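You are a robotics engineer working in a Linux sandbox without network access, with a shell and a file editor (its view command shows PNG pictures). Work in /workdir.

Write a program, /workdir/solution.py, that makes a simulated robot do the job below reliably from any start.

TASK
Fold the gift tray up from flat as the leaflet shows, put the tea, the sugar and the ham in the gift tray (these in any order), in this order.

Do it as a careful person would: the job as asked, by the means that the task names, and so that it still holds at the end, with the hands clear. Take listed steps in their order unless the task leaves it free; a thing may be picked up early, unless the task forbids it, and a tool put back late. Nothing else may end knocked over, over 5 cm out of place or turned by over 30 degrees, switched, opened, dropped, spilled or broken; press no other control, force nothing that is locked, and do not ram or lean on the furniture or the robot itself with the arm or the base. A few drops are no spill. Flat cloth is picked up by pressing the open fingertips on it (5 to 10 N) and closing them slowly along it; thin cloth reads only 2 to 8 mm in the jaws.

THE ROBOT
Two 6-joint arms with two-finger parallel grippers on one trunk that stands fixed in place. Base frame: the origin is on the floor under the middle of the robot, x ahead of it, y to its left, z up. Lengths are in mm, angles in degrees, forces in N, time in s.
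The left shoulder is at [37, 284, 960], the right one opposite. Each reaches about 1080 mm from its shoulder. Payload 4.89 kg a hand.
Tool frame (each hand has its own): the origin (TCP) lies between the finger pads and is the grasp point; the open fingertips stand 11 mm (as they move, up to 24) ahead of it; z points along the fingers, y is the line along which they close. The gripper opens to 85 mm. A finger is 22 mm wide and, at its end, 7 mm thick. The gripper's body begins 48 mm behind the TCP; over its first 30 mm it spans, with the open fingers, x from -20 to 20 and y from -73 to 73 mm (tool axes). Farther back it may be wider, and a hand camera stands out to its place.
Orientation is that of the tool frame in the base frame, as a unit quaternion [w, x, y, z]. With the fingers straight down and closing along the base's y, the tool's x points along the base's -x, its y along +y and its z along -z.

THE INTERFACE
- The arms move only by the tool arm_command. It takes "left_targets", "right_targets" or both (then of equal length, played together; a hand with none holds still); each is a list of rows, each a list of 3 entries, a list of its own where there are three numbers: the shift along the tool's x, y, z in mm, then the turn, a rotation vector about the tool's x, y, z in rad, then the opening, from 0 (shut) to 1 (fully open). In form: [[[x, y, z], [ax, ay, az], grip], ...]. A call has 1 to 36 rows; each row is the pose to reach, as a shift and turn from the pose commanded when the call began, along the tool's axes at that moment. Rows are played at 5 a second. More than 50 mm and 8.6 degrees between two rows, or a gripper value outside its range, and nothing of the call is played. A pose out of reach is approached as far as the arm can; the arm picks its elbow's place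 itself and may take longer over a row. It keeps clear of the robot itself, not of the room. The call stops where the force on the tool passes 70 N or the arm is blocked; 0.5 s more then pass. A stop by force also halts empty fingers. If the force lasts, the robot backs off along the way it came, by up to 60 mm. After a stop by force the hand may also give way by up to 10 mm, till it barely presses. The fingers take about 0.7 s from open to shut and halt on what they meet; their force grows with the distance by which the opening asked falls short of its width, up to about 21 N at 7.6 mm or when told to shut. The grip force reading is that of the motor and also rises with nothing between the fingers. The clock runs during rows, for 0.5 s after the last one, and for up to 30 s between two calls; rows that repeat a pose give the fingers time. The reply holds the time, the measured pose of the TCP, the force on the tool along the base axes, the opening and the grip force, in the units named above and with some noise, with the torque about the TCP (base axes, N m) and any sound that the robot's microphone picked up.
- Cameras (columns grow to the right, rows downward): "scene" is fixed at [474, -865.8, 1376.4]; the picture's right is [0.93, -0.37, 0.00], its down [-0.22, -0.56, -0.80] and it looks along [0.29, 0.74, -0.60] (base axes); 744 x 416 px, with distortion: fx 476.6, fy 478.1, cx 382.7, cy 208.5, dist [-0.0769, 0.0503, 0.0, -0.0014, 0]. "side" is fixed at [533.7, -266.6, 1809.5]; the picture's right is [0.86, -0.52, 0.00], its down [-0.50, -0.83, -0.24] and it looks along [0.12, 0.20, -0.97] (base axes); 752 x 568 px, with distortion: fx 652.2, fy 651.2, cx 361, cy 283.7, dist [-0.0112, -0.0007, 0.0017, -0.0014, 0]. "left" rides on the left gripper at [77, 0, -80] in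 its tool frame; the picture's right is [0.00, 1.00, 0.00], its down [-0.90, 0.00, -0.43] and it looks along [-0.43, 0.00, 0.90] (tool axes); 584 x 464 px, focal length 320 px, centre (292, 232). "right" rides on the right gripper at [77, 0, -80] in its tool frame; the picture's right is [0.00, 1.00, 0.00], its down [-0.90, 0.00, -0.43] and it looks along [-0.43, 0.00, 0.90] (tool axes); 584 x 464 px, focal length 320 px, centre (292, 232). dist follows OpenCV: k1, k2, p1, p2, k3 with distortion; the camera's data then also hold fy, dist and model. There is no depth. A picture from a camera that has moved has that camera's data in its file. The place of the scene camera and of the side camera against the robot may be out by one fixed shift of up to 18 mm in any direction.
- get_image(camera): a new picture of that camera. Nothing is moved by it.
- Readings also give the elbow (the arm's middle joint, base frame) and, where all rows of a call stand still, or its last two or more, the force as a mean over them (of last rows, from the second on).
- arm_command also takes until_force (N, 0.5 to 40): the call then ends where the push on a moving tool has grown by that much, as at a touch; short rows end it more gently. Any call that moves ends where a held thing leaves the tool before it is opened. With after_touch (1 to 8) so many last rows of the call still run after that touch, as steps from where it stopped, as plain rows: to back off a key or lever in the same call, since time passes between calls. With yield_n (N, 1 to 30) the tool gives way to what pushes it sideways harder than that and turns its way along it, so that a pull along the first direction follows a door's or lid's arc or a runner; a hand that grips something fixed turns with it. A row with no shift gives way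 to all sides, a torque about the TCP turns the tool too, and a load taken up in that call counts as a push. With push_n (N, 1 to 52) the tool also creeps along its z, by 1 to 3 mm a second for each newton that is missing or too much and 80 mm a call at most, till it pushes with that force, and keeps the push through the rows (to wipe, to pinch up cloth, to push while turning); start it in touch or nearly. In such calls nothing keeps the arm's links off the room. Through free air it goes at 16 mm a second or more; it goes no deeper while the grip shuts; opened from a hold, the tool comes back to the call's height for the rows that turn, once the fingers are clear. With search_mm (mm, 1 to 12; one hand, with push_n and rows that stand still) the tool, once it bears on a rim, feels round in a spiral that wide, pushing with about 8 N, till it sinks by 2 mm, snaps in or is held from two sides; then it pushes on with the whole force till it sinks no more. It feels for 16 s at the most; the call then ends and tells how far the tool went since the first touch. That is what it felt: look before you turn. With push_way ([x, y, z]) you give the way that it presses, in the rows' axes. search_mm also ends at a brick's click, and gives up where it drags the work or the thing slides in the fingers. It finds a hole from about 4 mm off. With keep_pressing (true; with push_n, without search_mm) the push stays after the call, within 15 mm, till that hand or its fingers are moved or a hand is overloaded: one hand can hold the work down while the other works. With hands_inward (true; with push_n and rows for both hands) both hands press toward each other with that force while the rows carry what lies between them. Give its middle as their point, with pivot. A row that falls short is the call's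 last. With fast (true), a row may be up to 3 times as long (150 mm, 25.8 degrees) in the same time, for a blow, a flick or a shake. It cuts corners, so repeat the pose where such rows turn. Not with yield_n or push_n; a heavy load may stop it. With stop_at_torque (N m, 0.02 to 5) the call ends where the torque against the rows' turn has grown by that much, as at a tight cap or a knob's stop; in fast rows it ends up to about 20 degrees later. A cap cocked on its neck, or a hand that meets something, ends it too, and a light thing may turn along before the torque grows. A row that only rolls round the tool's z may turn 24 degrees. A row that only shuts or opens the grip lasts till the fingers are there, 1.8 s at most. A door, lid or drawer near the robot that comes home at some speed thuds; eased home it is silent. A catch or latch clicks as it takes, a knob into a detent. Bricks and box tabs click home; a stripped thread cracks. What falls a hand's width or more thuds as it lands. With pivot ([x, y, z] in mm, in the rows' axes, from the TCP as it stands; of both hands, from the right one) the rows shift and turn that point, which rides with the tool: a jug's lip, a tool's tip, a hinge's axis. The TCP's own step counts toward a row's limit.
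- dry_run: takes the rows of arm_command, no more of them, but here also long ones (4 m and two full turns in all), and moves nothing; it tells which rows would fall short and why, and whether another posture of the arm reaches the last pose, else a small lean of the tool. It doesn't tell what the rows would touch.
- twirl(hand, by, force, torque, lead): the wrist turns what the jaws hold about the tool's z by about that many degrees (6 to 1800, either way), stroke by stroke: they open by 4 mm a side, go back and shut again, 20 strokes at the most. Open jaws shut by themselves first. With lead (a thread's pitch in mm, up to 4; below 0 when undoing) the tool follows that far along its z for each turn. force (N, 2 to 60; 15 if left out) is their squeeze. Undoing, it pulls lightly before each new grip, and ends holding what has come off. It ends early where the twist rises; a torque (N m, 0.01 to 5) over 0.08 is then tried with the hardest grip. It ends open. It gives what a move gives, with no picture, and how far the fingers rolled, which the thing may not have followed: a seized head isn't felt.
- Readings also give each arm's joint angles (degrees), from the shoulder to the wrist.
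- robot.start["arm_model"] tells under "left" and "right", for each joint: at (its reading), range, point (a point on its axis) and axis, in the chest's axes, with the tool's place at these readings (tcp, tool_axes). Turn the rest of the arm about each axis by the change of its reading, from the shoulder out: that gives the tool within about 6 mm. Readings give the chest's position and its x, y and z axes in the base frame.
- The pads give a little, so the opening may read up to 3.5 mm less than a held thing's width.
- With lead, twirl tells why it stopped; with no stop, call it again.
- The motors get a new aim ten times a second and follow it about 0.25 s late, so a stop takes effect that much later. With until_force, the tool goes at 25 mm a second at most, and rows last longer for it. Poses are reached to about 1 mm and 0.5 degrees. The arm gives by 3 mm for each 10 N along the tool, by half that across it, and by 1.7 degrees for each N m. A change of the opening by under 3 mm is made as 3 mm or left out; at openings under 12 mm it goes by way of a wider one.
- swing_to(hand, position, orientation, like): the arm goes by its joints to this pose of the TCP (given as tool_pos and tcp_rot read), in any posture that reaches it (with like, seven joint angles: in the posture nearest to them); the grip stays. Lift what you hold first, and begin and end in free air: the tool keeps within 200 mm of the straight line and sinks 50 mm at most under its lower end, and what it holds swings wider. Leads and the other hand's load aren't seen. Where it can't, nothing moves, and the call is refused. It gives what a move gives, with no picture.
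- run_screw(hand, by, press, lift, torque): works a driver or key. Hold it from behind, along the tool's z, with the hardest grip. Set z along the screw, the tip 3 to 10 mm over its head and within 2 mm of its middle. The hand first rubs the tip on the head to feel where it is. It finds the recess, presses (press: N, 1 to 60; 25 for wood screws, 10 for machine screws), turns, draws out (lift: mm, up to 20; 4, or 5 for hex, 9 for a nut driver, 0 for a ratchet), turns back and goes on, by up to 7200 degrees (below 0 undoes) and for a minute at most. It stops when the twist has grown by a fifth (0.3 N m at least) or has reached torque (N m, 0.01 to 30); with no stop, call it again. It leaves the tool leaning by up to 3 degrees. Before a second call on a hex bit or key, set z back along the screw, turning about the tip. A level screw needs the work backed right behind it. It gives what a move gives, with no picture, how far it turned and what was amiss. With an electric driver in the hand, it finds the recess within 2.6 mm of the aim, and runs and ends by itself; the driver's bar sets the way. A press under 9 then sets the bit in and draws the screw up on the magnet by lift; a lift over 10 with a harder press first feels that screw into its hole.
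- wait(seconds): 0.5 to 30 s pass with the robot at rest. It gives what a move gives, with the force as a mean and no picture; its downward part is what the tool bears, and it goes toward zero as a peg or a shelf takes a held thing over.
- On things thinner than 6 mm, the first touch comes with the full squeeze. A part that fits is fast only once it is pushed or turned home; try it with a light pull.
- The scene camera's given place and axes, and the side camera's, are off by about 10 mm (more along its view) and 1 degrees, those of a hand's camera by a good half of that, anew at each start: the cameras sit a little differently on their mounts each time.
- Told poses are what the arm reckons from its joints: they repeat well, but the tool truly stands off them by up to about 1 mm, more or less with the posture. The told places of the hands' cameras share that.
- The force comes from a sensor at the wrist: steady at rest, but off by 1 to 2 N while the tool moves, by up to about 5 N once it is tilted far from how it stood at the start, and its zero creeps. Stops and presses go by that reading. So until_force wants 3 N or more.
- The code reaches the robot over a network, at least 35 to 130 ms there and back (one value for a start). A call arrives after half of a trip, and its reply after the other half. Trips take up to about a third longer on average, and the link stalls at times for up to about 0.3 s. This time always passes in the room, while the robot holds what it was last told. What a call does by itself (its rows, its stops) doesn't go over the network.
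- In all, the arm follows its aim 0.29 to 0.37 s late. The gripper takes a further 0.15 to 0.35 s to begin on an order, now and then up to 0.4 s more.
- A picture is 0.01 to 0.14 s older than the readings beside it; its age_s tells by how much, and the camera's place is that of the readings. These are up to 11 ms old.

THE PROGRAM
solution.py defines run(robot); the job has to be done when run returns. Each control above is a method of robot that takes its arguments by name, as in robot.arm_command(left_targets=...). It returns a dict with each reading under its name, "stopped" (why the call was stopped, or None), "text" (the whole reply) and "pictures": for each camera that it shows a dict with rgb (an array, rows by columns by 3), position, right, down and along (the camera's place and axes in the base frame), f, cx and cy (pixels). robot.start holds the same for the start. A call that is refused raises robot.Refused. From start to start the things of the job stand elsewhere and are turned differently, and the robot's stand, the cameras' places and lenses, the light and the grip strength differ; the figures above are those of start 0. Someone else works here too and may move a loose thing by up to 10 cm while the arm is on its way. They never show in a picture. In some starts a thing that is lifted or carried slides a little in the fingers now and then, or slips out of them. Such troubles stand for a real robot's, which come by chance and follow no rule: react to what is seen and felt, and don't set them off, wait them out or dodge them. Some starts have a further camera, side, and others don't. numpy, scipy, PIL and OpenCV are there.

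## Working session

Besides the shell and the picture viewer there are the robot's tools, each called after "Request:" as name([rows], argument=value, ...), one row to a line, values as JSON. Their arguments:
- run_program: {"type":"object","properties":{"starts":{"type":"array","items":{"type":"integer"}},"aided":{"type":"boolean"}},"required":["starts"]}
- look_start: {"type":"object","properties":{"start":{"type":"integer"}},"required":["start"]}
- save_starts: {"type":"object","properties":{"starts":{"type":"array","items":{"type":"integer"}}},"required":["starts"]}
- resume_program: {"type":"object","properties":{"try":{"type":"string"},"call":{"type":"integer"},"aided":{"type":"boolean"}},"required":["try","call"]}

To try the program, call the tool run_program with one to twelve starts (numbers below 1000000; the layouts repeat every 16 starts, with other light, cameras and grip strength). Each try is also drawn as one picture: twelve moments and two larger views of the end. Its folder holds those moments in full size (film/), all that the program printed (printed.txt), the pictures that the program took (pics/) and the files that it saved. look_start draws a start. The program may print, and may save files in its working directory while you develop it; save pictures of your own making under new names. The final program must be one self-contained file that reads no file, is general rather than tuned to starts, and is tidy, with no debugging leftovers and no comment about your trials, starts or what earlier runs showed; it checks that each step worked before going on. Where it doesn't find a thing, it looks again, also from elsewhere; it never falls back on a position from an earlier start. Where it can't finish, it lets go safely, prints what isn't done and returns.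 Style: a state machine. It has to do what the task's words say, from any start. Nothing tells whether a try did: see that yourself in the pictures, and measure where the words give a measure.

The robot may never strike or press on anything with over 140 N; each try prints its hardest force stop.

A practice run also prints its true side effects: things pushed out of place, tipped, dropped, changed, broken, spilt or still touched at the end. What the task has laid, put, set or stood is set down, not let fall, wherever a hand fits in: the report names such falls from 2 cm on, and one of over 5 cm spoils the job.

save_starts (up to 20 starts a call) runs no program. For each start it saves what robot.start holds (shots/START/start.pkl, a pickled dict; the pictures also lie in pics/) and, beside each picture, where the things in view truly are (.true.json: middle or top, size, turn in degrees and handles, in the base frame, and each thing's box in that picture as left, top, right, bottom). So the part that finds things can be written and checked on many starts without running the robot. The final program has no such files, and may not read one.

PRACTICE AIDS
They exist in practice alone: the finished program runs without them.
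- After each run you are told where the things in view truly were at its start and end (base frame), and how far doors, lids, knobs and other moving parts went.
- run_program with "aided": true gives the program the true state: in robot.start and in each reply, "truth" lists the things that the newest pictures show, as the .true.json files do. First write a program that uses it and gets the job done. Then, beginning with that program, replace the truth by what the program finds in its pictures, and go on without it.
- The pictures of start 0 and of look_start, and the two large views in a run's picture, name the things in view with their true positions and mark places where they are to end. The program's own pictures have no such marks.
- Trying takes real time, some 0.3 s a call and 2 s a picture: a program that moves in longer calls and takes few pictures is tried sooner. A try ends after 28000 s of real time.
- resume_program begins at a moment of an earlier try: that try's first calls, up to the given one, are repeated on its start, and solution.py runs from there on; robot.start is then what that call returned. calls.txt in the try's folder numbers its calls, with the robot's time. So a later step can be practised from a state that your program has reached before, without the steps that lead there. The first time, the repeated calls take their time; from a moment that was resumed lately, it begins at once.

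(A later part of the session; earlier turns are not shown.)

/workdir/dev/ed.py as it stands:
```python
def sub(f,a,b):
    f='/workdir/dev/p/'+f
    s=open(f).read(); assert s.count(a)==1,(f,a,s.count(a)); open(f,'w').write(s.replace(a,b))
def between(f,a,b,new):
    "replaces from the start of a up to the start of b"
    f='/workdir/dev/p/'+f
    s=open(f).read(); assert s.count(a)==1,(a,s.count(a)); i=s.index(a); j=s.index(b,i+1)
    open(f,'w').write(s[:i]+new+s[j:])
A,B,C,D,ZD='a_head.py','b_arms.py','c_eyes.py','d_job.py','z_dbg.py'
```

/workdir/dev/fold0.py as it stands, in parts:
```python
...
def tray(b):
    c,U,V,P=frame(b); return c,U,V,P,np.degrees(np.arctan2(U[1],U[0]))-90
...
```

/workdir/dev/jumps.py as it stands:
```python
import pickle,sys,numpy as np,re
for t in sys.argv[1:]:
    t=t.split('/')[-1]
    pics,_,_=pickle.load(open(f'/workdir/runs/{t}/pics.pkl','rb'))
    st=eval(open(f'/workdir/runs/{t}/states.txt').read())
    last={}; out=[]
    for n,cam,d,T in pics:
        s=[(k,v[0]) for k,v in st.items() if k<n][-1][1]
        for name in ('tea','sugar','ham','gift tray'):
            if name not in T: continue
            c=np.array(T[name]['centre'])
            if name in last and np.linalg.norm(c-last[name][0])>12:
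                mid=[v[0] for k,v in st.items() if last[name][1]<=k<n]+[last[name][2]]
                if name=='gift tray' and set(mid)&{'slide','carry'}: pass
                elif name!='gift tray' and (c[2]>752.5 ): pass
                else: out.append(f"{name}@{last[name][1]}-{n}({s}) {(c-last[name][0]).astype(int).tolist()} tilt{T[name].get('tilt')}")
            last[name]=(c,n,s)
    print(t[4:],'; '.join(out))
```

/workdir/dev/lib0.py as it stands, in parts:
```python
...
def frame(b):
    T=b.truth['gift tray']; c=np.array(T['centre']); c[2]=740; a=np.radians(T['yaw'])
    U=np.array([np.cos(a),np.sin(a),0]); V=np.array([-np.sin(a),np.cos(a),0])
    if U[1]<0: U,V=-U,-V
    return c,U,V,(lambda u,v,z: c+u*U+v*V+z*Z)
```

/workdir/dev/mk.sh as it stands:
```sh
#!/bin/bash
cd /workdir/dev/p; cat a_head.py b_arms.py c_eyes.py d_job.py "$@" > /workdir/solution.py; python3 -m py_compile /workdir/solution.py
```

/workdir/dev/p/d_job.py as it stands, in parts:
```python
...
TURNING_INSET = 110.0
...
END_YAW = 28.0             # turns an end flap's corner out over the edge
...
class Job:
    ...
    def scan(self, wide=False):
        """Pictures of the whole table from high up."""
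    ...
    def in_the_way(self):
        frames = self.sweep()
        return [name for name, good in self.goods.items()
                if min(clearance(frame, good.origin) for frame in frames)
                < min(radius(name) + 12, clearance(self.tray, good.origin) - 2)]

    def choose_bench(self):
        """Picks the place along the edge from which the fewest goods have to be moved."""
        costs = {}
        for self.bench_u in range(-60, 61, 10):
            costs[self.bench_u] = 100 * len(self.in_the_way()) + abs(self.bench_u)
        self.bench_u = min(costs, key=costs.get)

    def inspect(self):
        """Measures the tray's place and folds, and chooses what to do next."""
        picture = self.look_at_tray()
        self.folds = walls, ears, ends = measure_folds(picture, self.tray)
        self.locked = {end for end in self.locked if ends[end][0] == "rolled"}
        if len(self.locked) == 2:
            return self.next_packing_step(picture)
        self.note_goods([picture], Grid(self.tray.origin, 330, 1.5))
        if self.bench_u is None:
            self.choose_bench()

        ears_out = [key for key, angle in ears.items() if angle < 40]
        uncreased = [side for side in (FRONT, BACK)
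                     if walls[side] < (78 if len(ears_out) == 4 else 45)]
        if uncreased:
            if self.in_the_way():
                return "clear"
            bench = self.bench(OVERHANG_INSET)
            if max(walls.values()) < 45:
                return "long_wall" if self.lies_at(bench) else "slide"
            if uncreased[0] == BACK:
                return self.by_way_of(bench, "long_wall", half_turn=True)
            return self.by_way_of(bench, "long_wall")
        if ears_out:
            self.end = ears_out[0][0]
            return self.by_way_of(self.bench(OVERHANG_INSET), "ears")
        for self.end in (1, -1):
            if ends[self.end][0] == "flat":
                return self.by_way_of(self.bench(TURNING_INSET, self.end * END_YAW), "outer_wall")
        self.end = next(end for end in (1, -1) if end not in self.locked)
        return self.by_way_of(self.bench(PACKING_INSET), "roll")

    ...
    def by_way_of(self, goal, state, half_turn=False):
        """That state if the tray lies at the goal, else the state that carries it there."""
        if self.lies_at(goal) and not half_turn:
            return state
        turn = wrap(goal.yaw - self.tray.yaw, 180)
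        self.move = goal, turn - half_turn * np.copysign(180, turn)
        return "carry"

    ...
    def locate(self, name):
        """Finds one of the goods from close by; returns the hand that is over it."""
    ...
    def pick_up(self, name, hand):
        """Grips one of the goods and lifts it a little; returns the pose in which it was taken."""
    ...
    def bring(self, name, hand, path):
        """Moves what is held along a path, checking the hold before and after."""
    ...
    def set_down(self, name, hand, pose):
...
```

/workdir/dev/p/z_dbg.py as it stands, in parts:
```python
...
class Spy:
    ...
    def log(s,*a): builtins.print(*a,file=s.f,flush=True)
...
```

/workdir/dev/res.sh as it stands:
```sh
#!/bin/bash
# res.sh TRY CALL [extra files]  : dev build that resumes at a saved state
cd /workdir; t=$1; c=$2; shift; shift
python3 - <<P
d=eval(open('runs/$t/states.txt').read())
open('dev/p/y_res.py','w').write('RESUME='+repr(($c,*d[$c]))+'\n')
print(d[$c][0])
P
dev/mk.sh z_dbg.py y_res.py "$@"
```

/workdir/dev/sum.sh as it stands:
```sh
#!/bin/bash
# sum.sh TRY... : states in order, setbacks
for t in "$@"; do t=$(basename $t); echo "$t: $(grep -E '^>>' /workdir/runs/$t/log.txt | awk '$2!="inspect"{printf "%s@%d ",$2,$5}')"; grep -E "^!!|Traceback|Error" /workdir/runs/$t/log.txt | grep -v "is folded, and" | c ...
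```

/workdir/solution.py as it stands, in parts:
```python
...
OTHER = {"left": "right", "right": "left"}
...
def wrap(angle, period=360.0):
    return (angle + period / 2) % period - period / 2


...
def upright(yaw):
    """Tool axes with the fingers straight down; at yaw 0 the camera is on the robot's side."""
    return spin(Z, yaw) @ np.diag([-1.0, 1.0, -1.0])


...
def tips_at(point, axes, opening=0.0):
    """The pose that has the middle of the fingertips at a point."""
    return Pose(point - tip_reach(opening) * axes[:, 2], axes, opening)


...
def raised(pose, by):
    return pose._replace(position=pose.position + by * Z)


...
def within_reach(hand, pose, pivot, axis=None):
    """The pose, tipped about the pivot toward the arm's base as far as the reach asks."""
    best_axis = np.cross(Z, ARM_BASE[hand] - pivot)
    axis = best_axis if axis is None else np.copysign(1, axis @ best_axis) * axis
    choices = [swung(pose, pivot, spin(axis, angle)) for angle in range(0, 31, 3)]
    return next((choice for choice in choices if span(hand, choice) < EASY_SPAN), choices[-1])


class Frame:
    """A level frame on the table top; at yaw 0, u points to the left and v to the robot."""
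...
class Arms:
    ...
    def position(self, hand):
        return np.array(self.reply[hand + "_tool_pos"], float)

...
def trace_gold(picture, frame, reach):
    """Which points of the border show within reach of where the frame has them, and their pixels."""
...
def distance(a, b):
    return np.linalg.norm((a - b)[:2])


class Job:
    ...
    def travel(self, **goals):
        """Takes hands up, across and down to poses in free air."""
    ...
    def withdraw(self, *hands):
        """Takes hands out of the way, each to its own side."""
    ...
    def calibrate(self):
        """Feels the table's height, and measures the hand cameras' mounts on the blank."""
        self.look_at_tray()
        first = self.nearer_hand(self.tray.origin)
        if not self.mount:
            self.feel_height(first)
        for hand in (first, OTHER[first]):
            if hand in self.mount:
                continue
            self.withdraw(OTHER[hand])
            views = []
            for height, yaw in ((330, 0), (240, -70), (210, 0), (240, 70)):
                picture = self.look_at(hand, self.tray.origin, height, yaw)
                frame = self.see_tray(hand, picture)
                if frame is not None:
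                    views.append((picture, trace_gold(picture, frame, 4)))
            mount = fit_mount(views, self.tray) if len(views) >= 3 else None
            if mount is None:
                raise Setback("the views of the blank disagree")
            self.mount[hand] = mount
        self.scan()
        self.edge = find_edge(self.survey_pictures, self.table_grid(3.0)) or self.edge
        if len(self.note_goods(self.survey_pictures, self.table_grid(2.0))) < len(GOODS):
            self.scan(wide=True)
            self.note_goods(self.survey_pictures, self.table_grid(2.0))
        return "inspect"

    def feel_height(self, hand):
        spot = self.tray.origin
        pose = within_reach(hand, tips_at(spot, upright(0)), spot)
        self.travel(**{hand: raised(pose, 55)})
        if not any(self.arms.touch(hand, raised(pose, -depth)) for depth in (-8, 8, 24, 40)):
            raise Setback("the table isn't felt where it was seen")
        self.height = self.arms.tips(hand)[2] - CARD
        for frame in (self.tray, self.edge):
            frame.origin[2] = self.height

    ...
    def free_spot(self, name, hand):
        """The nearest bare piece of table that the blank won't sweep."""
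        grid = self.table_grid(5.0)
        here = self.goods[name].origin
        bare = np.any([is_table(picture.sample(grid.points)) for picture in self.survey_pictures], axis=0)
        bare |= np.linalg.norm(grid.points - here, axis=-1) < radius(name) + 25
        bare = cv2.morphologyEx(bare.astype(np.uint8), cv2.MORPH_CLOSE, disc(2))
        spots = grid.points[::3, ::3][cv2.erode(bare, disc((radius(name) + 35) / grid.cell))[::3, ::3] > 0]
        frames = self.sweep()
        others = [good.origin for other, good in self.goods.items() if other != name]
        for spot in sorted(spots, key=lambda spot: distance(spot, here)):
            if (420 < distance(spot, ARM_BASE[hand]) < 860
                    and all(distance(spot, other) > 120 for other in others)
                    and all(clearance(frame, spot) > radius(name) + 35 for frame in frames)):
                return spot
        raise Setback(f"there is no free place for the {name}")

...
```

```bash
cd /workdir; dev/sum.sh runs/050_*; grep -n -B14 -A14 "no longer there" runs/050_start44/log.txt | sed 's/ w [0-9-]* [0-9-]* |l.*//' | cut -c1-300; python3 dev/jumps.py 050_start44
```

```text
050_start32: survey@0 calibrate@6 slide@61 slide@76 long_wall@89 carry@110 long_wall@119 ears@140 ears@162 carry@183 outer_wall@191 carry@207 outer_wall@216 carry@233 roll@241 roll@269 pack@294 pack@311 pack@332 
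050_start34: survey@0 calibrate@6 slide@49 slide@65 long_wall@78 carry@98 long_wall@106 ears@127 ears@148 carry@172 outer_wall@180 carry@197 outer_wall@205 carry@222 roll@230 roll@255 pack@283 pack@303 pack@321 
050_start36: survey@0 calibrate@7 calibrate@14 calibrate@19 calibrate@24 calibrate@31 calibrate@36 
!! Setback at the step 'calibrate': a pose is out of reach
!! Setback at the step 'calibrate': a pose is out of reach
!! Setback at the step 'calibrate': a pose is out of reach
!! Setback at the step 'calibrate': a pose is out of reach
!! Setback at the step 'calibrate': a pose is out of reach
!! Setback at the step 'calibrate': a pose is out of reach
!! Giving up at the step 'calibrate'.
!! Not done: the gift tray isn't fully folded.
!! Not done: the tea isn't in the gift tray.
!! Not done: the ham isn't in the gift tray.
!! Not done: the sugar isn't in the gift tray.
050_start38: survey@0 calibrate@6 clear@46 slide@63 slide@76 long_wall@89 carry@110 long_wall@121 ears@142 ears@163 carry@186 outer_wall@195 carry@212 outer_wall@222 carry@240 roll@250 roll@279 pack@308 pack@326 pack@345 
050_start41: survey@0 calibrate@6 clear@44 slide@61 slide@74 long_wall@87 carry@109 long_wall@117 ears@138 ears@160 carry@183 outer_wall@191 carry@208 outer_wall@216 carry@232 roll@241 roll@271 pack@297 pack@314 pack@334 
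050_start44: survey@0 calibrate@6 slide@43 slide@56 long_wall@69 carry@91 long_wall@101 ears@124 ears@146 carry@168 outer_wall@178 carry@195 outer_wall@205 carry@221 roll@231 roll@260 pack@287 pack@304 pack@314 pack@336 
!! Setback at the step 'pack': the ham is no longer there
366-    300 t663 l20 [549.2  39.3 776. ] F[0.4 0.5 0. ] w50.1 until_force=3.5 stopped in row 17 (left hand): the force on the tool changed by as much as was asked; the 
367-    301 t664 l2 [549.2  39.2 776. ] F[0.3 0.3 0.1] w57.6 
368-    302 t666 l5 [549.   38.6 893.8] F[-0.3  0.2 -0.2] w57.6 
369->> inspect (after call 302)
370-    303 t668 l3 [561.6  -0.8 990.4] F[ 0.4  0.4 -0.6] w0.0 
371-    304 picture left
372-== inspect: tray [543.6   0.5 740.3] -0.2 edge 408 0.0 u 0 w [92, 92] e [90, 90, 90, 90] [('rolled', 90), ('rolled', 90)] {'tea': ([544.0, 38.0], 0), 'ham': ([544.0, -452.0], -45), 'sugar': ([639.0, -467.0], 41)}  -> pack 
373-      truth
374->> pack (after call 304)
375-    305 t671 l9 [499.8 339.6 955. ] F[-0.3  0.   0.2] w0.0 
376-    306 t673 r4 [ 576.1 -452.   910. ] F[-0.7  0.6  0.3] w0.0 
377-    307 picture right
378-    308 t675 r4 [ 545.3 -449.9  806.4] F[-0.6  0.1  0.7] w76.5 
379-    309 picture right
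380:!! Setback at the step 'pack': the ham is no longer there
381-    310 t676 r2 [ 545.2 -449.9  806.4] F[-0.7  0.3  1. ] w85.2 
382-    311 t678 r4 [ 545.3 -449.5  886.4] F[-0.4  0.5 -0.3] w85.2 
383-    312 t679 r4 [ 499.1 -339.2  953.8] F[-0.6 -0.1  0.1] w0.0 
384->> inspect (after call 312)
385-    313 t682 l9 [560.9   0.2 990.6] F[-0.4  0.1 -0.2] w0.0 
386-    314 picture left
387-== inspect: tray [543.7   0.4 740.3] -0.2 edge 408 0.0 u 0 w [92, 92] e [90, 90, 90, 90] [('rolled', 90), ('rolled', 90)] {'tea': ([544.0, 38.0], 0), 'ham': ([546.0, -450.0], -45), 'sugar': ([639.0, -467.0], 41)}  -> pack 
388-      truth
389->> pack (after call 314)
390-    315 t684 l9 [499.9 340.6 954.3] F[ 0.1  0.2 -0.1] w0.0 
391-    316 t686 r4 [ 577.4 -450.3  910.8] F[-0.9  0.9  0.3] w0.0 
392-    317 picture right
393-    318 t687 r3 [ 596.2 -360.9  910.1] F[-0.6  0.2  0.6] w0.0 
394-    319 picture right
start44 ham@307-309(pack) [12, 57, 0] tilt0; ham@309-314(inspect) [6, 31, 0] tilt0
```

```bash
cd /workdir/dev; python3 - <<'E'
from ed import *
sub(D,"""        pose = within_reach(hand, tips_at(spot, upright(0)), spot)
        self.travel(**{hand: raised(pose, 55)})
""","""        pose = within_reach(hand, tips_at(spot, upright(0)), spot)
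        self.withdraw(OTHER[hand])
        self.travel(**{hand: raised(pose, 55)})
""")
sub(D,"""                if frame is not None:
                    views.append((picture, trace_gold(picture, frame, 4)))
""","""                if frame is not None:
                    self.tray = Frame(frame.origin, self.tray.yaw + wrap(frame.yaw - self.tray.yaw, 180))
                    views.append((picture, trace_gold(picture, self.tray, 4)))
""")
sub(D,"""                    and all(distance(spot, other) > 120 for other in others)
""","""                    and distance(spot, self.arms.position(OTHER[hand])) > 250
                    and all(distance(spot, other) > 120 for other in others)
""")
E
cd ..; dev/mk.sh z_dbg.py; grep -n "def calibrate" -A32 solution.py
```

```text
878:    def calibrate(self):
879-        """Feels the table's height, and measures the hand cameras' mounts on the blank."""
880-        self.look_at_tray()
881-        first = self.nearer_hand(self.tray.origin)
882-        if not self.mount:
883-            self.feel_height(first)
884-        for hand in (first, OTHER[first]):
885-            if hand in self.mount:
886-                continue
887-            self.withdraw(OTHER[hand])
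888-            views = []
889-            for height, yaw in ((330, 0), (240, -70), (210, 0), (240, 70)):
890-                picture = self.look_at(hand, self.tray.origin, height, yaw)
891-                frame = self.see_tray(hand, picture)
892-                if frame is not None:
893-                    self.tray = Frame(frame.origin, self.tray.yaw + wrap(frame.yaw - self.tray.yaw, 180))
894-                    views.append((picture, trace_gold(picture, self.tray, 4)))
895-            mount = fit_mount(views, self.tray) if len(views) >= 3 else None
896-            if mount is None:
897-                raise Setback("the views of the blank disagree")
898-            self.mount[hand] = mount
899-        self.scan()
900-        self.edge = find_edge(self.survey_pictures, self.table_grid(3.0)) or self.edge
901-        if len(self.note_goods(self.survey_pictures, self.table_grid(2.0))) < len(GOODS):
902-            self.scan(wide=True)
903-            self.note_goods(self.survey_pictures, self.table_grid(2.0))
904-        return "inspect"
905-
906-    def feel_height(self, hand):
907-        spot = self.tray.origin
908-        pose = within_reach(hand, tips_at(spot, upright(0)), spot)
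909-        self.withdraw(OTHER[hand])
910-        self.travel(**{hand: raised(pose, 55)})
```

Request:
run_program(starts=[36,47,33,35,37,52], aided=true)

```text
start 36: the program ran to its end; ended at 731 s after 347 calls; force stops 0; side effects: none; picture: runs/051_start36/film.png
truly, at the start (base frame, mm): gift tray middle [665.0, -2.0, 741.0], turned 91.0 degrees; tea middle [719.0, 278.0, 750.0], turned -90.0 degrees; gift tray inside top [661.0, -2.0, 743.0], turned 91.0 degrees; sugar middle [486.0, -193.0, 750.0], turned 22.0 degrees; ham middle [564.0, -348.0, 751.0], turned -120.0 degrees; gift tray right back ear middle [570.0, 131.0, 741.0], turned to 0.0 degrees (shut 90.0, open 0.0); gift tray left inner wall middle [667.0, -199.0, 741.0], turned to 0.0 degrees (shut 90.0, open 0.0); gift tray right wall top middle [663.0, 165.0, 741.0], turned to 0.0 degrees (shut 90.0, open 0.0); gift tray right outer wall middle [663.0, 134.0, 741.0], turned to 0.0 degrees (shut 90.0, open 0.0); gift tray right inner wall middle [662.0, 195.0, 741.0], turned to 0.0 degrees (shut 90.0, open 0.0); gift tray left wall top middle [667.0, -169.0, 741.0], turned to 0.0 degrees (shut 90.0, open 0.0); gift tray left outer wall middle [666.0, -138.0, 741.0], turned to 0.0 degrees (shut 90.0, open 0.0); gift tray back wall middle [570.0, -3.0, 741.0], turned to 0.0 degrees (shut 90.0, open 0.0); gift tray left back ear middle [574.0, -138.0, 741.0], turned to 0.0 degrees (shut 90.0, open 0.0); gift tray left front ear middle [759.0, -136.0, 741.0], turned to 0.0 degrees (shut 90.0, open 0.0); gift tray right front ear middle [756.0, 134.0, 741.0], turned to 0.0 degrees (shut 90.0, open 0.0)
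truly, at the end (base frame, mm): gift tray middle [547.0, 0.0, 741.0], turned -90.0 degrees; tea middle [545.0, 40.0, 753.0], turned -178.0 degrees; gift tray inside top [551.0, 0.0, 743.0], turned -90.0 degrees; sugar middle [578.0, -32.0, 753.0], turned 89.0 degrees; ham middle [524.0, -33.0, 754.0], turned -121.0 degrees; gift tray right wall top middle [546.0, -106.0, 796.0], turned to 94.1 degrees (shut 90.0, open 0.0); gift tray left wall top middle [547.0, 105.0, 796.0], turned to 94.5 degrees (shut 90.0, open 0.0); gift tray right outer wall middle [546.0, -109.0, 769.0], turned to 89.5 degrees (shut 90.0, open 0.0); gift tray right front ear middle [509.0, -105.0, 768.0], turned to 89.6 degrees (shut 90.0, open 0.0); gift tray left front ear middle [510.0, 105.0, 768.0], turned to 89.6 degrees (shut 90.0, open 0.0); gift tray left outer wall middle [547.0, 108.0, 769.0], turned to 89.5 degrees (shut 90.0, open 0.0); gift tray right inner wall middle [546.0, -102.0, 769.0], turned to 85.1 degrees (shut 90.0, open 0.0); gift tray left inner wall middle [547.0, 101.0, 769.0], turned to 84.7 degrees (shut 90.0, open 0.0); gift tray right back ear middle [583.0, -106.0, 768.0], turned to 89.6 degrees (shut 90.0, open 0.0); gift tray left back ear middle [584.0, 105.0, 768.0], turned to 89.6 degrees (shut 90.0, open 0.0); gift tray front wall middle [480.0, 0.0, 769.0], turned to 89.6 degrees (shut 90.0, open 0.0)
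truly, parts that move: gift tray right back ear turns from 90 (shut) to 0 (open) degrees: 0 at the start, -60.3 to 152.7 on the way, 89.6 at the end; gift tray left inner wall turns from 90 (shut) to 0 (open) degrees: 0 at the start, 0 to 99.5 on the way, 84.7 at the end; gift tray right wall top turns from 90 (shut) to 0 (open) degrees: 0 at the start, 0 to 99 on the way, 94.1 at the end; gift tray right outer wall turns from 90 (shut) to 0 (open) degrees: 0 at the start, 0 to 90.5 on the way, 89.5 at the end; gift tray right inner wall turns from 90 (shut) to 0 (open) degrees: 0 at the start, 0 to 99.7 on the way, 85.1 at the end; gift tray left wall top turns from 90 (shut) to 0 (open) degrees: 0 at the start, 0 to 99.5 on the way, 94.5 at the end; gift tray left outer wall turns from 90 (shut) to 0 (open) degrees: 0 at the start, 0 to 90.5 on the way, 89.5 at the end; gift tray back wall turns from 90 (shut) to 0 (open) degrees: 0 at the start, 0 to 155.2 on the way, 89.5 at the end
The gift tray is folded, and the tea, the sugar and the ham are in it.

start 47: the program ran to its end; ended at 741 s after 343 calls; force stops 0; side effects: none; picture: runs/051_start47/film.png
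truly, at the start (base frame, mm): gift tray middle [560.0, -103.0, 741.0], turned -137.0 degrees; tea middle [766.0, 209.0, 750.0], turned -70.0 degrees; gift tray inside top [563.0, -106.0, 743.0], turned -137.0 degrees; sugar middle [613.0, -319.0, 750.0], turned -26.0 degrees; ham middle [639.0, -418.0, 751.0], turned -82.0 degrees; gift tray left front ear middle [595.0, 57.0, 741.0], turned to 0.0 degrees (shut 90.0, open 0.0); gift tray front wall middle [496.0, -35.0, 741.0], turned to 0.0 degrees (shut 90.0, open 0.0); gift tray right back ear middle [526.0, -263.0, 741.0], turned to 0.0 degrees (shut 90.0, open 0.0); gift tray left outer wall middle [659.0, -10.0, 741.0], turned to 0.0 degrees (shut 90.0, open 0.0); gift tray left wall top middle [682.0, 11.0, 741.0], turned to 0.0 degrees (shut 90.0, open 0.0); gift tray left inner wall middle [704.0, 32.0, 741.0], turned to 0.0 degrees (shut 90.0, open 0.0); gift tray right inner wall middle [417.0, -238.0, 741.0], turned to 0.0 degrees (shut 90.0, open 0.0); gift tray right wall top middle [439.0, -218.0, 741.0], turned to 0.0 degrees (shut 90.0, open 0.0); gift tray right outer wall middle [461.0, -196.0, 741.0], turned to 0.0 degrees (shut 90.0, open 0.0); gift tray left back ear middle [722.0, -78.0, 741.0], turned to 0.0 degrees (shut 90.0, open 0.0); gift tray back wall middle [625.0, -172.0, 741.0], turned to 0.0 degrees (shut 90.0, open 0.0)
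truly, at the end (base frame, mm): gift tray middle [547.0, 0.0, 741.0], turned 90.0 degrees; tea middle [547.0, 39.0, 753.0], turned 1.0 degrees; gift tray inside top [543.0, 0.0, 743.0], turned 90.0 degrees; sugar middle [579.0, -33.0, 753.0], turned -89.0 degrees; ham middle [520.0, -37.0, 754.0], turned -36.0 degrees; gift tray right wall top middle [546.0, 105.0, 796.0], turned to 94.1 degrees (shut 90.0, open 0.0); gift tray left wall top middle [547.0, -105.0, 796.0], turned to 93.7 degrees (shut 90.0, open 0.0); gift tray right outer wall middle [546.0, 109.0, 769.0], turned to 89.5 degrees (shut 90.0, open 0.0); gift tray right back ear middle [509.0, 105.0, 768.0], turned to 89.6 degrees (shut 90.0, open 0.0); gift tray left back ear middle [510.0, -105.0, 768.0], turned to 89.6 degrees (shut 90.0, open 0.0); gift tray left outer wall middle [547.0, -108.0, 769.0], turned to 89.5 degrees (shut 90.0, open 0.0); gift tray right inner wall middle [546.0, 102.0, 769.0], turned to 85.1 degrees (shut 90.0, open 0.0); gift tray left inner wall middle [547.0, -101.0, 769.0], turned to 85.6 degrees (shut 90.0, open 0.0); gift tray right front ear middle [583.0, 105.0, 768.0], turned to 89.6 degrees (shut 90.0, open 0.0); gift tray left front ear middle [584.0, -105.0, 768.0], turned to 89.6 degrees (shut 90.0, open 0.0); gift tray back wall middle [480.0, 0.0, 769.0], turned to 89.9 degrees (shut 90.0, open 0.0)
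truly, parts that move: gift tray left front ear turns from 90 (shut) to 0 (open) degrees: 0 at the start, -56.5 to 152.2 on the way, 89.6 at the end; gift tray front wall turns from 90 (shut) to 0 (open) degrees: 0 at the start, 0 to 154.1 on the way, 89.4 at the end; gift tray right back ear turns from 90 (shut) to 0 (open) degrees: 0 at the start, -55.2 to 157.6 on the way, 89.6 at the end; gift tray left outer wall turns from 90 (shut) to 0 (open) degrees: 0 at the start, 0 to 90.5 on the way, 89.5 at the end; gift tray left wall top turns from 90 (shut) to 0 (open) degrees: 0 at the start, 0 to 99.1 on the way, 93.7 at the end; gift tray left inner wall turns from 90 (shut) to 0 (open) degrees: 0 at the start, 0 to 102.8 on the way, 85.6 at the end; gift tray right inner wall turns from 90 (shut) to 0 (open) degrees: 0 at the start, 0 to 100.3 on the way, 85.1 at the end; gift tray right wall top turns from 90 (shut) to 0 (open) degrees: 0 at the start, 0 to 98.6 on the way, 94.1 at the end
The gift tray is folded, and the tea, the sugar and the ham are in it.

start 33: the program ran to its end; ended at 734 s after 356 calls; force stops 0; side effects: none; picture: runs/051_start33/film.png
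truly, at the start (base frame, mm): gift tray middle [600.0, -140.0, 741.0], turned 174.0 degrees; tea middle [597.0, 267.0, 750.0], turned 23.0 degrees; gift tray inside top [599.0, -144.0, 743.0], turned 174.0 degrees; sugar middle [819.0, -352.0, 750.0], turned 125.0 degrees; ham middle [733.0, -377.0, 751.0], turned 123.0 degrees; gift tray back wall middle [590.0, -234.0, 741.0], turned to 0.0 degrees (shut 90.0, open 0.0); gift tray front wall middle [610.0, -47.0, 741.0], turned to 0.0 degrees (shut 90.0, open 0.0); gift tray right back ear middle [456.0, -218.0, 741.0], turned to 0.0 degrees (shut 90.0, open 0.0); gift tray left front ear middle [743.0, -63.0, 741.0], turned to 0.0 degrees (shut 90.0, open 0.0); gift tray left back ear middle [724.0, -247.0, 741.0], turned to 0.0 degrees (shut 90.0, open 0.0); gift tray right front ear middle [476.0, -34.0, 741.0], turned to 0.0 degrees (shut 90.0, open 0.0); gift tray right outer wall middle [464.0, -126.0, 741.0], turned to -0.0 degrees (shut 90.0, open 0.0); gift tray left outer wall middle [735.0, -155.0, 741.0], turned to 0.0 degrees (shut 90.0, open 0.0); gift tray right wall top middle [434.0, -123.0, 741.0], turned to -0.0 degrees (shut 90.0, open 0.0); gift tray left wall top middle [766.0, -158.0, 741.0], turned to 0.0 degrees (shut 90.0, open 0.0); gift tray right inner wall middle [404.0, -120.0, 741.0], turned to -0.0 degrees (shut 90.0, open 0.0)
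truly, at the end (base frame, mm): gift tray middle [593.0, -29.0, 741.0], turned -89.0 degrees; tea middle [593.0, 11.0, 753.0], turned 0.0 degrees; gift tray inside top [597.0, -29.0, 743.0], turned -89.0 degrees; sugar middle [623.0, -62.0, 753.0], turned 91.0 degrees; ham middle [569.0, -64.0, 754.0], turned 124.0 degrees; gift tray left wall top middle [592.0, 76.0, 796.0], turned to 94.3 degrees (shut 90.0, open 0.0); gift tray right wall top middle [594.0, -134.0, 796.0], turned to 94.5 degrees (shut 90.0, open 0.0); gift tray left front ear middle [555.0, 76.0, 768.0], turned to 89.6 degrees (shut 90.0, open 0.0); gift tray right front ear middle [557.0, -134.0, 768.0], turned to 89.6 degrees (shut 90.0, open 0.0); gift tray left outer wall middle [592.0, 80.0, 769.0], turned to 89.5 degrees (shut 90.0, open 0.0); gift tray right outer wall middle [594.0, -137.0, 769.0], turned to 89.5 degrees (shut 90.0, open 0.0); gift tray left inner wall middle [592.0, 73.0, 769.0], turned to 84.9 degrees (shut 90.0, open 0.0); gift tray right inner wall middle [594.0, -130.0, 769.0], turned to 84.7 degrees (shut 90.0, open 0.0); gift tray left back ear middle [629.0, 77.0, 768.0], turned to 89.6 degrees (shut 90.0, open 0.0); gift tray right back ear middle [631.0, -134.0, 768.0], turned to 89.6 degrees (shut 90.0, open 0.0); gift tray front wall middle [526.0, -29.0, 769.0], turned to 90.1 degrees (shut 90.0, open 0.0)
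truly, parts that move: gift tray back wall turns from 90 (shut) to 0 (open) degrees: 0 at the start, 0 to 156.5 on the way, 89.7 at the end; gift tray front wall turns from 90 (shut) to 0 (open) degrees: 0 at the start, 0 to 155.2 on the way, 90.1 at the end; gift tray right back ear turns from 90 (shut) to 0 (open) degrees: 0 at the start, -64.3 to 151.6 on the way, 89.6 at the end; gift tray left front ear turns from 90 (shut) to 0 (open) degrees: 0 at the start, -60 to 156.5 on the way, 89.6 at the end; gift tray left back ear turns from 90 (shut) to 0 (open) degrees: 0 at the start, -64.3 to 151.3 on the way, 89.6 at the end; gift tray right front ear turns from 90 (shut) to 0 (open) degrees: 0 at the start, -60 to 153.3 on the way, 89.6 at the end; gift tray right outer wall turns from 90 (shut) to 0 (open) degrees: -0 at the start, -0 to 90.5 on the way, 89.5 at the end; gift tray left outer wall turns from 90 (shut) to 0 (open) degrees: 0 at the start, 0 to 90.5 on the way, 89.5 at the end
The gift tray is folded, and the tea, the sugar and the ham are in it.

start 35: the program ran to its end; ended at 710 s after 336 calls; force stops 0; side effects: none; picture: runs/051_start35/film.png
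truly, at the start (base frame, mm): gift tray middle [566.0, 41.0, 741.0], turned 59.0 degrees; tea middle [522.0, 345.0, 750.0], turned 43.0 degrees; gift tray inside top [563.0, 43.0, 743.0], turned 59.0 degrees; sugar middle [721.0, -347.0, 750.0], turned -138.0 degrees; ham middle [604.0, -303.0, 751.0], turned -123.0 degrees; gift tray right inner wall middle [669.0, 209.0, 741.0], turned to 0.0 degrees (shut 90.0, open 0.0); gift tray right wall top middle [653.0, 183.0, 741.0], turned to 0.0 degrees (shut 90.0, open 0.0); gift tray right outer wall middle [637.0, 157.0, 741.0], turned to 0.0 degrees (shut 90.0, open 0.0); gift tray right back ear middle [557.0, 204.0, 741.0], turned to 0.0 degrees (shut 90.0, open 0.0); gift tray right front ear middle [716.0, 107.0, 741.0], turned to 0.0 degrees (shut 90.0, open 0.0); gift tray back wall middle [486.0, 90.0, 741.0], turned to 0.0 degrees (shut 90.0, open 0.0); gift tray front wall middle [647.0, -8.0, 741.0], turned to 0.0 degrees (shut 90.0, open 0.0); gift tray left front ear middle [575.0, -123.0, 741.0], turned to 0.0 degrees (shut 90.0, open 0.0); leaflet middle [940.0, -19.0, 873.0], turned -108.0 degrees; gift tray left inner wall middle [464.0, -128.0, 741.0], turned to 0.0 degrees (shut 90.0, open 0.0); gift tray left wall top middle [479.0, -102.0, 741.0], turned to 0.0 degrees (shut 90.0, open 0.0)
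truly, at the end (base frame, mm): gift tray middle [545.0, 2.0, 741.0], turned -90.0 degrees; tea middle [545.0, 40.0, 753.0], turned 0.0 degrees; gift tray inside top [549.0, 2.0, 743.0], turned -90.0 degrees; sugar middle [575.0, -33.0, 753.0], turned -91.0 degrees; ham middle [517.0, -37.0, 754.0], turned -124.0 degrees; gift tray left wall top middle [545.0, 107.0, 796.0], turned to 94.5 degrees (shut 90.0, open 0.0); gift tray right wall top middle [545.0, -104.0, 796.0], turned to 94.6 degrees (shut 90.0, open 0.0); gift tray left outer wall middle [545.0, 110.0, 769.0], turned to 89.5 degrees (shut 90.0, open 0.0); gift tray left front ear middle [508.0, 107.0, 768.0], turned to 89.6 degrees (shut 90.0, open 0.0); gift tray right outer wall middle [545.0, -107.0, 769.0], turned to 89.5 degrees (shut 90.0, open 0.0); gift tray right front ear middle [508.0, -104.0, 768.0], turned to 89.6 degrees (shut 90.0, open 0.0); gift tray left inner wall middle [545.0, 103.0, 769.0], turned to 84.7 degrees (shut 90.0, open 0.0); gift tray right inner wall middle [545.0, -100.0, 769.0], turned to 84.6 degrees (shut 90.0, open 0.0); gift tray left back ear middle [582.0, 107.0, 768.0], turned to 89.6 degrees (shut 90.0, open 0.0); gift tray right back ear middle [582.0, -104.0, 768.0], turned to 89.6 degrees (shut 90.0, open 0.0); gift tray front wall middle [478.0, 1.0, 769.0], turned to 89.8 degrees (shut 90.0, open 0.0)
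truly, parts that move: gift tray right inner wall turns from 90 (shut) to 0 (open) degrees: 0 at the start, 0 to 99 on the way, 84.6 at the end; gift tray right wall top turns from 90 (shut) to 0 (open) degrees: 0 at the start, 0 to 98.6 on the way, 94.6 at the end; gift tray right outer wall turns from 90 (shut) to 0 (open) degrees: 0 at the start, 0 to 90.5 on the way, 89.5 at the end; gift tray right back ear turns from 90 (shut) to 0 (open) degrees: 0 at the start, -54.9 to 150.4 on the way, 89.6 at the end; gift tray right front ear turns from 90 (shut) to 0 (open) degrees: 0 at the start, -52.3 to 153.7 on the way, 89.6 at the end; gift tray back wall turns from 90 (shut) to 0 (open) degrees: 0 at the start, 0 to 153.6 on the way, 89.4 at the end; gift tray front wall turns from 90 (shut) to 0 (open) degrees: 0 at the start, 0 to 152.9 on the way, 89.8 at the end; gift tray left front ear turns from 90 (shut) to 0 (open) degrees: 0 at the start, -52.3 to 154.5 on the way, 89.6 at the end
The gift tray is folded, and the tea, the sugar and the ham are in it.

start 37: the program ran to its end; ended at 722 s after 342 calls; force stops 0; side effects: none; picture: runs/051_start37/film.png
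truly, at the start (base frame, mm): gift tray middle [719.0, 100.0, 741.0], turned -104.0 degrees; tea middle [864.0, 385.0, 750.0], turned 95.0 degrees; gift tray inside top [723.0, 99.0, 743.0], turned -104.0 degrees; sugar middle [573.0, -391.0, 750.0], turned 70.0 degrees; ham middle [711.0, -272.0, 751.0], turned 90.0 degrees; gift tray right inner wall middle [672.0, -92.0, 741.0], turned to 0.0 degrees (shut 90.0, open 0.0); gift tray right wall top middle [679.0, -62.0, 741.0], turned to 0.0 degrees (shut 90.0, open 0.0); gift tray left front ear middle [662.0, 253.0, 741.0], turned to 0.0 degrees (shut 90.0, open 0.0); gift tray right back ear middle [777.0, -53.0, 741.0], turned to 0.0 degrees (shut 90.0, open 0.0); gift tray front wall middle [628.0, 122.0, 741.0], turned to 0.0 degrees (shut 90.0, open 0.0); gift tray right outer wall middle [686.0, -32.0, 741.0], turned to 0.0 degrees (shut 90.0, open 0.0); gift tray right front ear middle [597.0, -9.0, 741.0], turned to 0.0 degrees (shut 90.0, open 0.0); gift tray left outer wall middle [752.0, 232.0, 741.0], turned to 0.0 degrees (shut 90.0, open 0.0); gift tray left wall top middle [760.0, 262.0, 741.0], turned to 0.0 degrees (shut 90.0, open 0.0); gift tray left inner wall middle [767.0, 291.0, 741.0], turned to 0.0 degrees (shut 90.0, open 0.0); lid middle [1060.0, -500.0, 828.0], turned -96.0 degrees
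truly, at the end (base frame, mm): gift tray middle [592.0, 2.0, 741.0], turned 90.0 degrees; tea middle [591.0, 40.0, 753.0], turned -179.0 degrees; gift tray inside top [588.0, 2.0, 743.0], turned 90.0 degrees; sugar middle [625.0, -31.0, 753.0], turned 91.0 degrees; ham middle [565.0, -35.0, 754.0], turned 91.0 degrees; gift tray right wall top middle [593.0, 107.0, 796.0], turned to 93.9 degrees (shut 90.0, open 0.0); gift tray left wall top middle [592.0, -104.0, 796.0], turned to 94.0 degrees (shut 90.0, open 0.0); gift tray right back ear middle [556.0, 107.0, 768.0], turned to 89.6 degrees (shut 90.0, open 0.0); gift tray left back ear middle [555.0, -103.0, 768.0], turned to 89.6 degrees (shut 90.0, open 0.0); gift tray right outer wall middle [593.0, 110.0, 769.0], turned to 89.5 degrees (shut 90.0, open 0.0); gift tray left outer wall middle [592.0, -107.0, 769.0], turned to 89.5 degrees (shut 90.0, open 0.0); gift tray right inner wall middle [593.0, 103.0, 769.0], turned to 85.3 degrees (shut 90.0, open 0.0); gift tray left inner wall middle [592.0, -100.0, 769.0], turned to 85.2 degrees (shut 90.0, open 0.0); gift tray right front ear middle [630.0, 107.0, 768.0], turned to 89.6 degrees (shut 90.0, open 0.0); gift tray left front ear middle [629.0, -104.0, 768.0], turned to 89.6 degrees (shut 90.0, open 0.0); gift tray back wall middle [526.0, 2.0, 769.0], turned to 89.6 degrees (shut 90.0, open 0.0)
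truly, parts that move: gift tray right inner wall turns from 90 (shut) to 0 (open) degrees: 0 at the start, 0 to 100.5 on the way, 85.3 at the end; gift tray right wall top turns from 90 (shut) to 0 (open) degrees: 0 at the start, 0 to 98.5 on the way, 93.9 at the end; gift tray left front ear turns from 90 (shut) to 0 (open) degrees: 0 at the start, -55.5 to 153.8 on the way, 89.6 at the end; gift tray right back ear turns from 90 (shut) to 0 (open) degrees: 0 at the start, -54.7 to 156.7 on the way, 89.6 at the end; gift tray front wall turns from 90 (shut) to 0 (open) degrees: 0 at the start, 0 to 153.8 on the way, 89.4 at the end; gift tray right outer wall turns from 90 (shut) to 0 (open) degrees: 0 at the start, 0 to 90.5 on the way, 89.5 at the end; gift tray right front ear turns from 90 (shut) to 0 (open) degrees: 0 at the start, -55.5 to 147.9 on the way, 89.6 at the end; gift tray left outer wall turns from 90 (shut) to 0 (open) degrees: 0 at the start, 0 to 90.5 on the way, 89.5 at the end
The gift tray is folded, and the tea, the sugar and the ham are in it.

start 52: the program ran to its end; ended at 788 s after 368 calls; force stops 0; side effects: none; picture: runs/051_start52/film.png
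truly, at the start (base frame, mm): gift tray middle [665.0, -2.0, 741.0], turned 91.0 degrees; tea middle [719.0, 278.0, 750.0], turned -90.0 degrees; gift tray inside top [661.0, -2.0, 743.0], turned 91.0 degrees; sugar middle [486.0, -193.0, 750.0], turned 22.0 degrees; ham middle [564.0, -348.0, 751.0], turned -120.0 degrees; gift tray right back ear middle [570.0, 131.0, 741.0], turned to 0.0 degrees (shut 90.0, open 0.0); gift tray right wall top middle [663.0, 165.0, 741.0], turned to 0.0 degrees (shut 90.0, open 0.0); gift tray left back ear middle [574.0, -138.0, 741.0], turned to 0.0 degrees (shut 90.0, open 0.0); gift tray right outer wall middle [663.0, 134.0, 741.0], turned to 0.0 degrees (shut 90.0, open 0.0); gift tray right inner wall middle [662.0, 195.0, 741.0], turned to 0.0 degrees (shut 90.0, open 0.0); gift tray left inner wall middle [667.0, -199.0, 741.0], turned to 0.0 degrees (shut 90.0, open 0.0); gift tray left wall top middle [667.0, -169.0, 741.0], turned to 0.0 degrees (shut 90.0, open 0.0); gift tray left outer wall middle [666.0, -138.0, 741.0], turned to 0.0 degrees (shut 90.0, open 0.0); gift tray back wall middle [570.0, -3.0, 741.0], turned to 0.0 degrees (shut 90.0, open 0.0); gift tray right front ear middle [756.0, 134.0, 741.0], turned to 0.0 degrees (shut 90.0, open 0.0); gift tray left front ear middle [759.0, -136.0, 741.0], turned to 0.0 degrees (shut 90.0, open 0.0)
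truly, at the end (base frame, mm): gift tray middle [545.0, 1.0, 741.0], turned -90.0 degrees; tea middle [548.0, 39.0, 753.0], turned 1.0 degrees; gift tray inside top [549.0, 1.0, 743.0], turned -90.0 degrees; sugar middle [578.0, -32.0, 753.0], turned 90.0 degrees; ham middle [516.0, -37.0, 754.0], turned -123.0 degrees; gift tray left wall top middle [545.0, 106.0, 796.0], turned to 93.0 degrees (shut 90.0, open 0.0); gift tray right wall top middle [545.0, -104.0, 796.0], turned to 94.2 degrees (shut 90.0, open 0.0); gift tray left outer wall middle [545.0, 109.0, 769.0], turned to 89.5 degrees (shut 90.0, open 0.0); gift tray left front ear middle [508.0, 106.0, 768.0], turned to 89.6 degrees (shut 90.0, open 0.0); gift tray right outer wall middle [545.0, -108.0, 769.0], turned to 89.5 degrees (shut 90.0, open 0.0); gift tray right front ear middle [508.0, -104.0, 768.0], turned to 89.6 degrees (shut 90.0, open 0.0); gift tray left inner wall middle [545.0, 102.0, 769.0], turned to 86.2 degrees (shut 90.0, open 0.0); gift tray right inner wall middle [545.0, -100.0, 769.0], turned to 85.1 degrees (shut 90.0, open 0.0); gift tray left back ear middle [582.0, 106.0, 768.0], turned to 89.6 degrees (shut 90.0, open 0.0); gift tray right back ear middle [582.0, -104.0, 768.0], turned to 89.6 degrees (shut 90.0, open 0.0); gift tray front wall middle [478.0, 1.0, 769.0], turned to 89.9 degrees (shut 90.0, open 0.0)
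truly, parts that move: gift tray right back ear turns from 90 (shut) to 0 (open) degrees: 0 at the start, -53.5 to 150.6 on the way, 89.6 at the end; gift tray right wall top turns from 90 (shut) to 0 (open) degrees: 0 at the start, 0 to 99.9 on the way, 94.2 at the end; gift tray left back ear turns from 90 (shut) to 0 (open) degrees: 0 at the start, -53.5 to 147.7 on the way, 89.6 at the end; gift tray right outer wall turns from 90 (shut) to 0 (open) degrees: 0 at the start, 0 to 90.5 on the way, 89.5 at the end; gift tray right inner wall turns from 90 (shut) to 0 (open) degrees: 0 at the start, 0 to 99.5 on the way, 85.1 at the end; gift tray left inner wall turns from 90 (shut) to 0 (open) degrees: 0 at the start, 0 to 109.6 on the way, 86.2 at the end; gift tray left wall top turns from 90 (shut) to 0 (open) degrees: 0 at the start, 0 to 99 on the way, 93 at the end; gift tray left outer wall turns from 90 (shut) to 0 (open) degrees: 0 at the start, 0 to 90.5 on the way, 89.5 at the end
Setback at the step 'pack': the tea isn't held
The gift tray is folded, and the tea, the sugar and the ham are in it.
```

```bash
cd /workdir; dev/sum.sh runs/051_*; grep -n -B12 -A8 "isn't held" runs/051_start52/log.txt | sed 's/ w [0-9?-]* [0-9?-]* |l.*//' | cut -c1-260; python3 dev/jumps.py 051_start52
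```

```text
051_start33: survey@0 calibrate@8 slide@48 slide@63 slide@76 long_wall@89 carry@110 long_wall@118 ears@139 ears@161 carry@185 outer_wall@193 carry@208 outer_wall@217 carry@234 roll@243 roll@270 pack@297 pack@319 pack@337 
051_start35: survey@0 calibrate@6 slide@43 slide@56 long_wall@69 carry@92 long_wall@100 ears@121 ears@141 carry@163 outer_wall@174 carry@192 outer_wall@202 carry@218 roll@226 roll@253 pack@279 pack@296 pack@315 
051_start36: survey@0 calibrate@6 clear@42 slide@57 slide@70 long_wall@83 carry@103 long_wall@111 ears@131 ears@152 carry@173 outer_wall@183 carry@199 outer_wall@207 carry@224 roll@234 roll@259 pack@287 pack@305 pack@325 
051_start37: survey@0 calibrate@6 slide@45 slide@62 long_wall@75 carry@95 long_wall@107 ears@128 ears@149 carry@171 outer_wall@179 carry@195 outer_wall@204 carry@222 roll@232 roll@257 pack@283 pack@300 pack@321 
051_start47: survey@0 calibrate@6 slide@47 slide@60 long_wall@73 carry@93 long_wall@104 ears@127 ears@148 carry@169 outer_wall@179 carry@197 outer_wall@205 carry@221 roll@232 roll@259 pack@286 pack@307 pack@324 
051_start52: survey@0 calibrate@6 clear@43 slide@58 slide@71 long_wall@84 carry@105 long_wall@116 ears@137 ears@157 carry@177 outer_wall@185 carry@203 outer_wall@211 carry@228 roll@238 roll@265 pack@295 pack@309 pack@328 pack@349 
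!! Setback at the step 'pack': the tea isn't held
363-== inspect: tray [544.2   0.3 740.4] 0.5 edge 408 0.1 u 0 w [92, 92] e [90, 90, 90, 90] [('rolled', 90), ('rolled', 90)] {'tea': ([718.0, 285.0], 0), 'ham': ([563.0, -348.0], 0), 'sugar': ([690.0, -316.0], -68)}  -> pack 
364-      truth
365->> pack (after call 295)
366-    296 t662 l9 [750.  284.6 909.9] F[-0.6  0.2  0.3] w0.0 
367-    297 picture left
368-    298 t666 l15 [716.5 277.  806.3] F[-0.4  0.3  0.1] w74.8 
369-    299 picture left
370-    300 t667 l1 [717.1 276.8 796.1] F[-0.7  0.4  0.2] w74.8 
371-    301 t670 l8 [717.1 276.8 766.7] F[-0.8  0.1  0.6] w74.8 until_force=4 
372-    302 t672 l2 [717.1 276.8 766.9] F[-0.9  0.5  0.5] w50.0 
373-    303 t673 l2 [717.4 277.  801.6] F[-0.4  0.4 -0.1] w44.0 stopped in row 2 (left hand): the held thing left the tool; the commanded pose is now the 
374-    304 t674 l1 [718.4 278.3 801.4] F[-0.7  0.6 -0.1] w44.0 
375:!! Setback at the step 'pack': the tea isn't held
376-    305 t676 l2 [718.4 278.3 801.4] F[-0.7  0.9  0.2] w52.8 
377-    306 t677 l4 [717.7 278.2 895.4] F[-1.   0.1 -0.3] w52.8 
378-    307 t680 l12 [499.1 340.5 954.6] F[-0.4  0.2 -0.2] w0.0 
379->> inspect (after call 307)
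380-    308 t684 l9 [561.5   1.1 991.5] F[-0.7  0.4  0. ] w0.0 
381-    309 picture left
382-== inspect: tray [544.1  -0.2 740.4] 0.5 edge 408 0.1 u 0 w [92, 92] e [90, 90, 90, 90] [('rolled', 90), ('rolled', 90)] {'tea': ([718.0, 278.0], 0), 'ham': ([563.0, -348.0], 0), 'sugar': ([690.0, -316.0], -68)}  -> pack 
383-      truth
start52 sugar@48-58(inspect) [204, -122, 0] tilt0; ham@273-295(inspect) [6, 100, 0] tilt0
```

View /workdir/runs/051_start52/film.png

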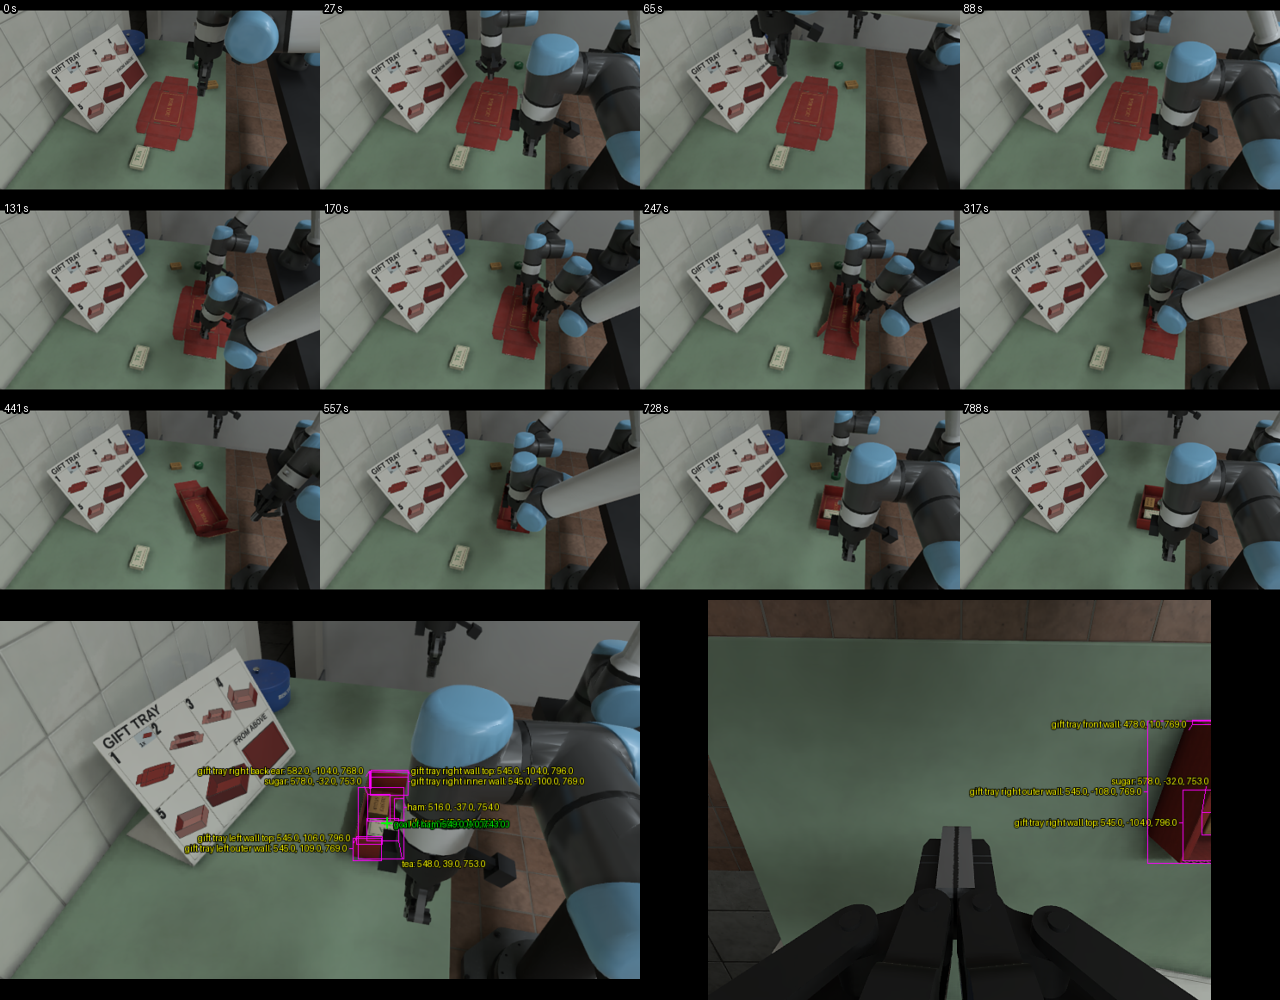

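```bash
cd /workdir/dev; python3 - <<'E'
from ed import *
sub(D,"""            self.choose_bench()

""","""            self.choose_bench()
        flat_ends = [end for end in (1, -1) if ends[end][0] == "flat"]
        if flat_ends and self.in_the_way():
            return "clear"

""")
sub(D,"""            if self.in_the_way():
                return "clear"
            bench =""","""            bench =""")
sub(D,"""        for self.end in (1, -1):
            if ends[self.end][0] == "flat":
                return self.by_way_of(self.bench(TURNING_INSET, self.end * END_YAW), "outer_wall")
""","""        if flat_ends:
            self.end = flat_ends[0]
            return self.by_way_of(self.bench(TURNING_INSET, self.end * END_YAW), "outer_wall")
""")
E
cat > p/x_plant.py <<'E'
PLANT=[('ham',(600,-190))]
def tweak(job):
    job.scan()
    for name,xy in PLANT:
        hand=job.locate(name); grip=job.pick_up(name,hand)
        spot=np.array([*xy,job.height])
        goal=grip._replace(position=grip.position+spot-job.goods[name].origin)
        job.bring(name,hand,[raised(goal,35)]); job.set_down(name,hand,goal)
        job.robot.log('!! planted',name,spot)
    return 'inspect'
E
cd ..; dev/res.sh 051_start52 177 x_plant.py
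```

```text
carry
```

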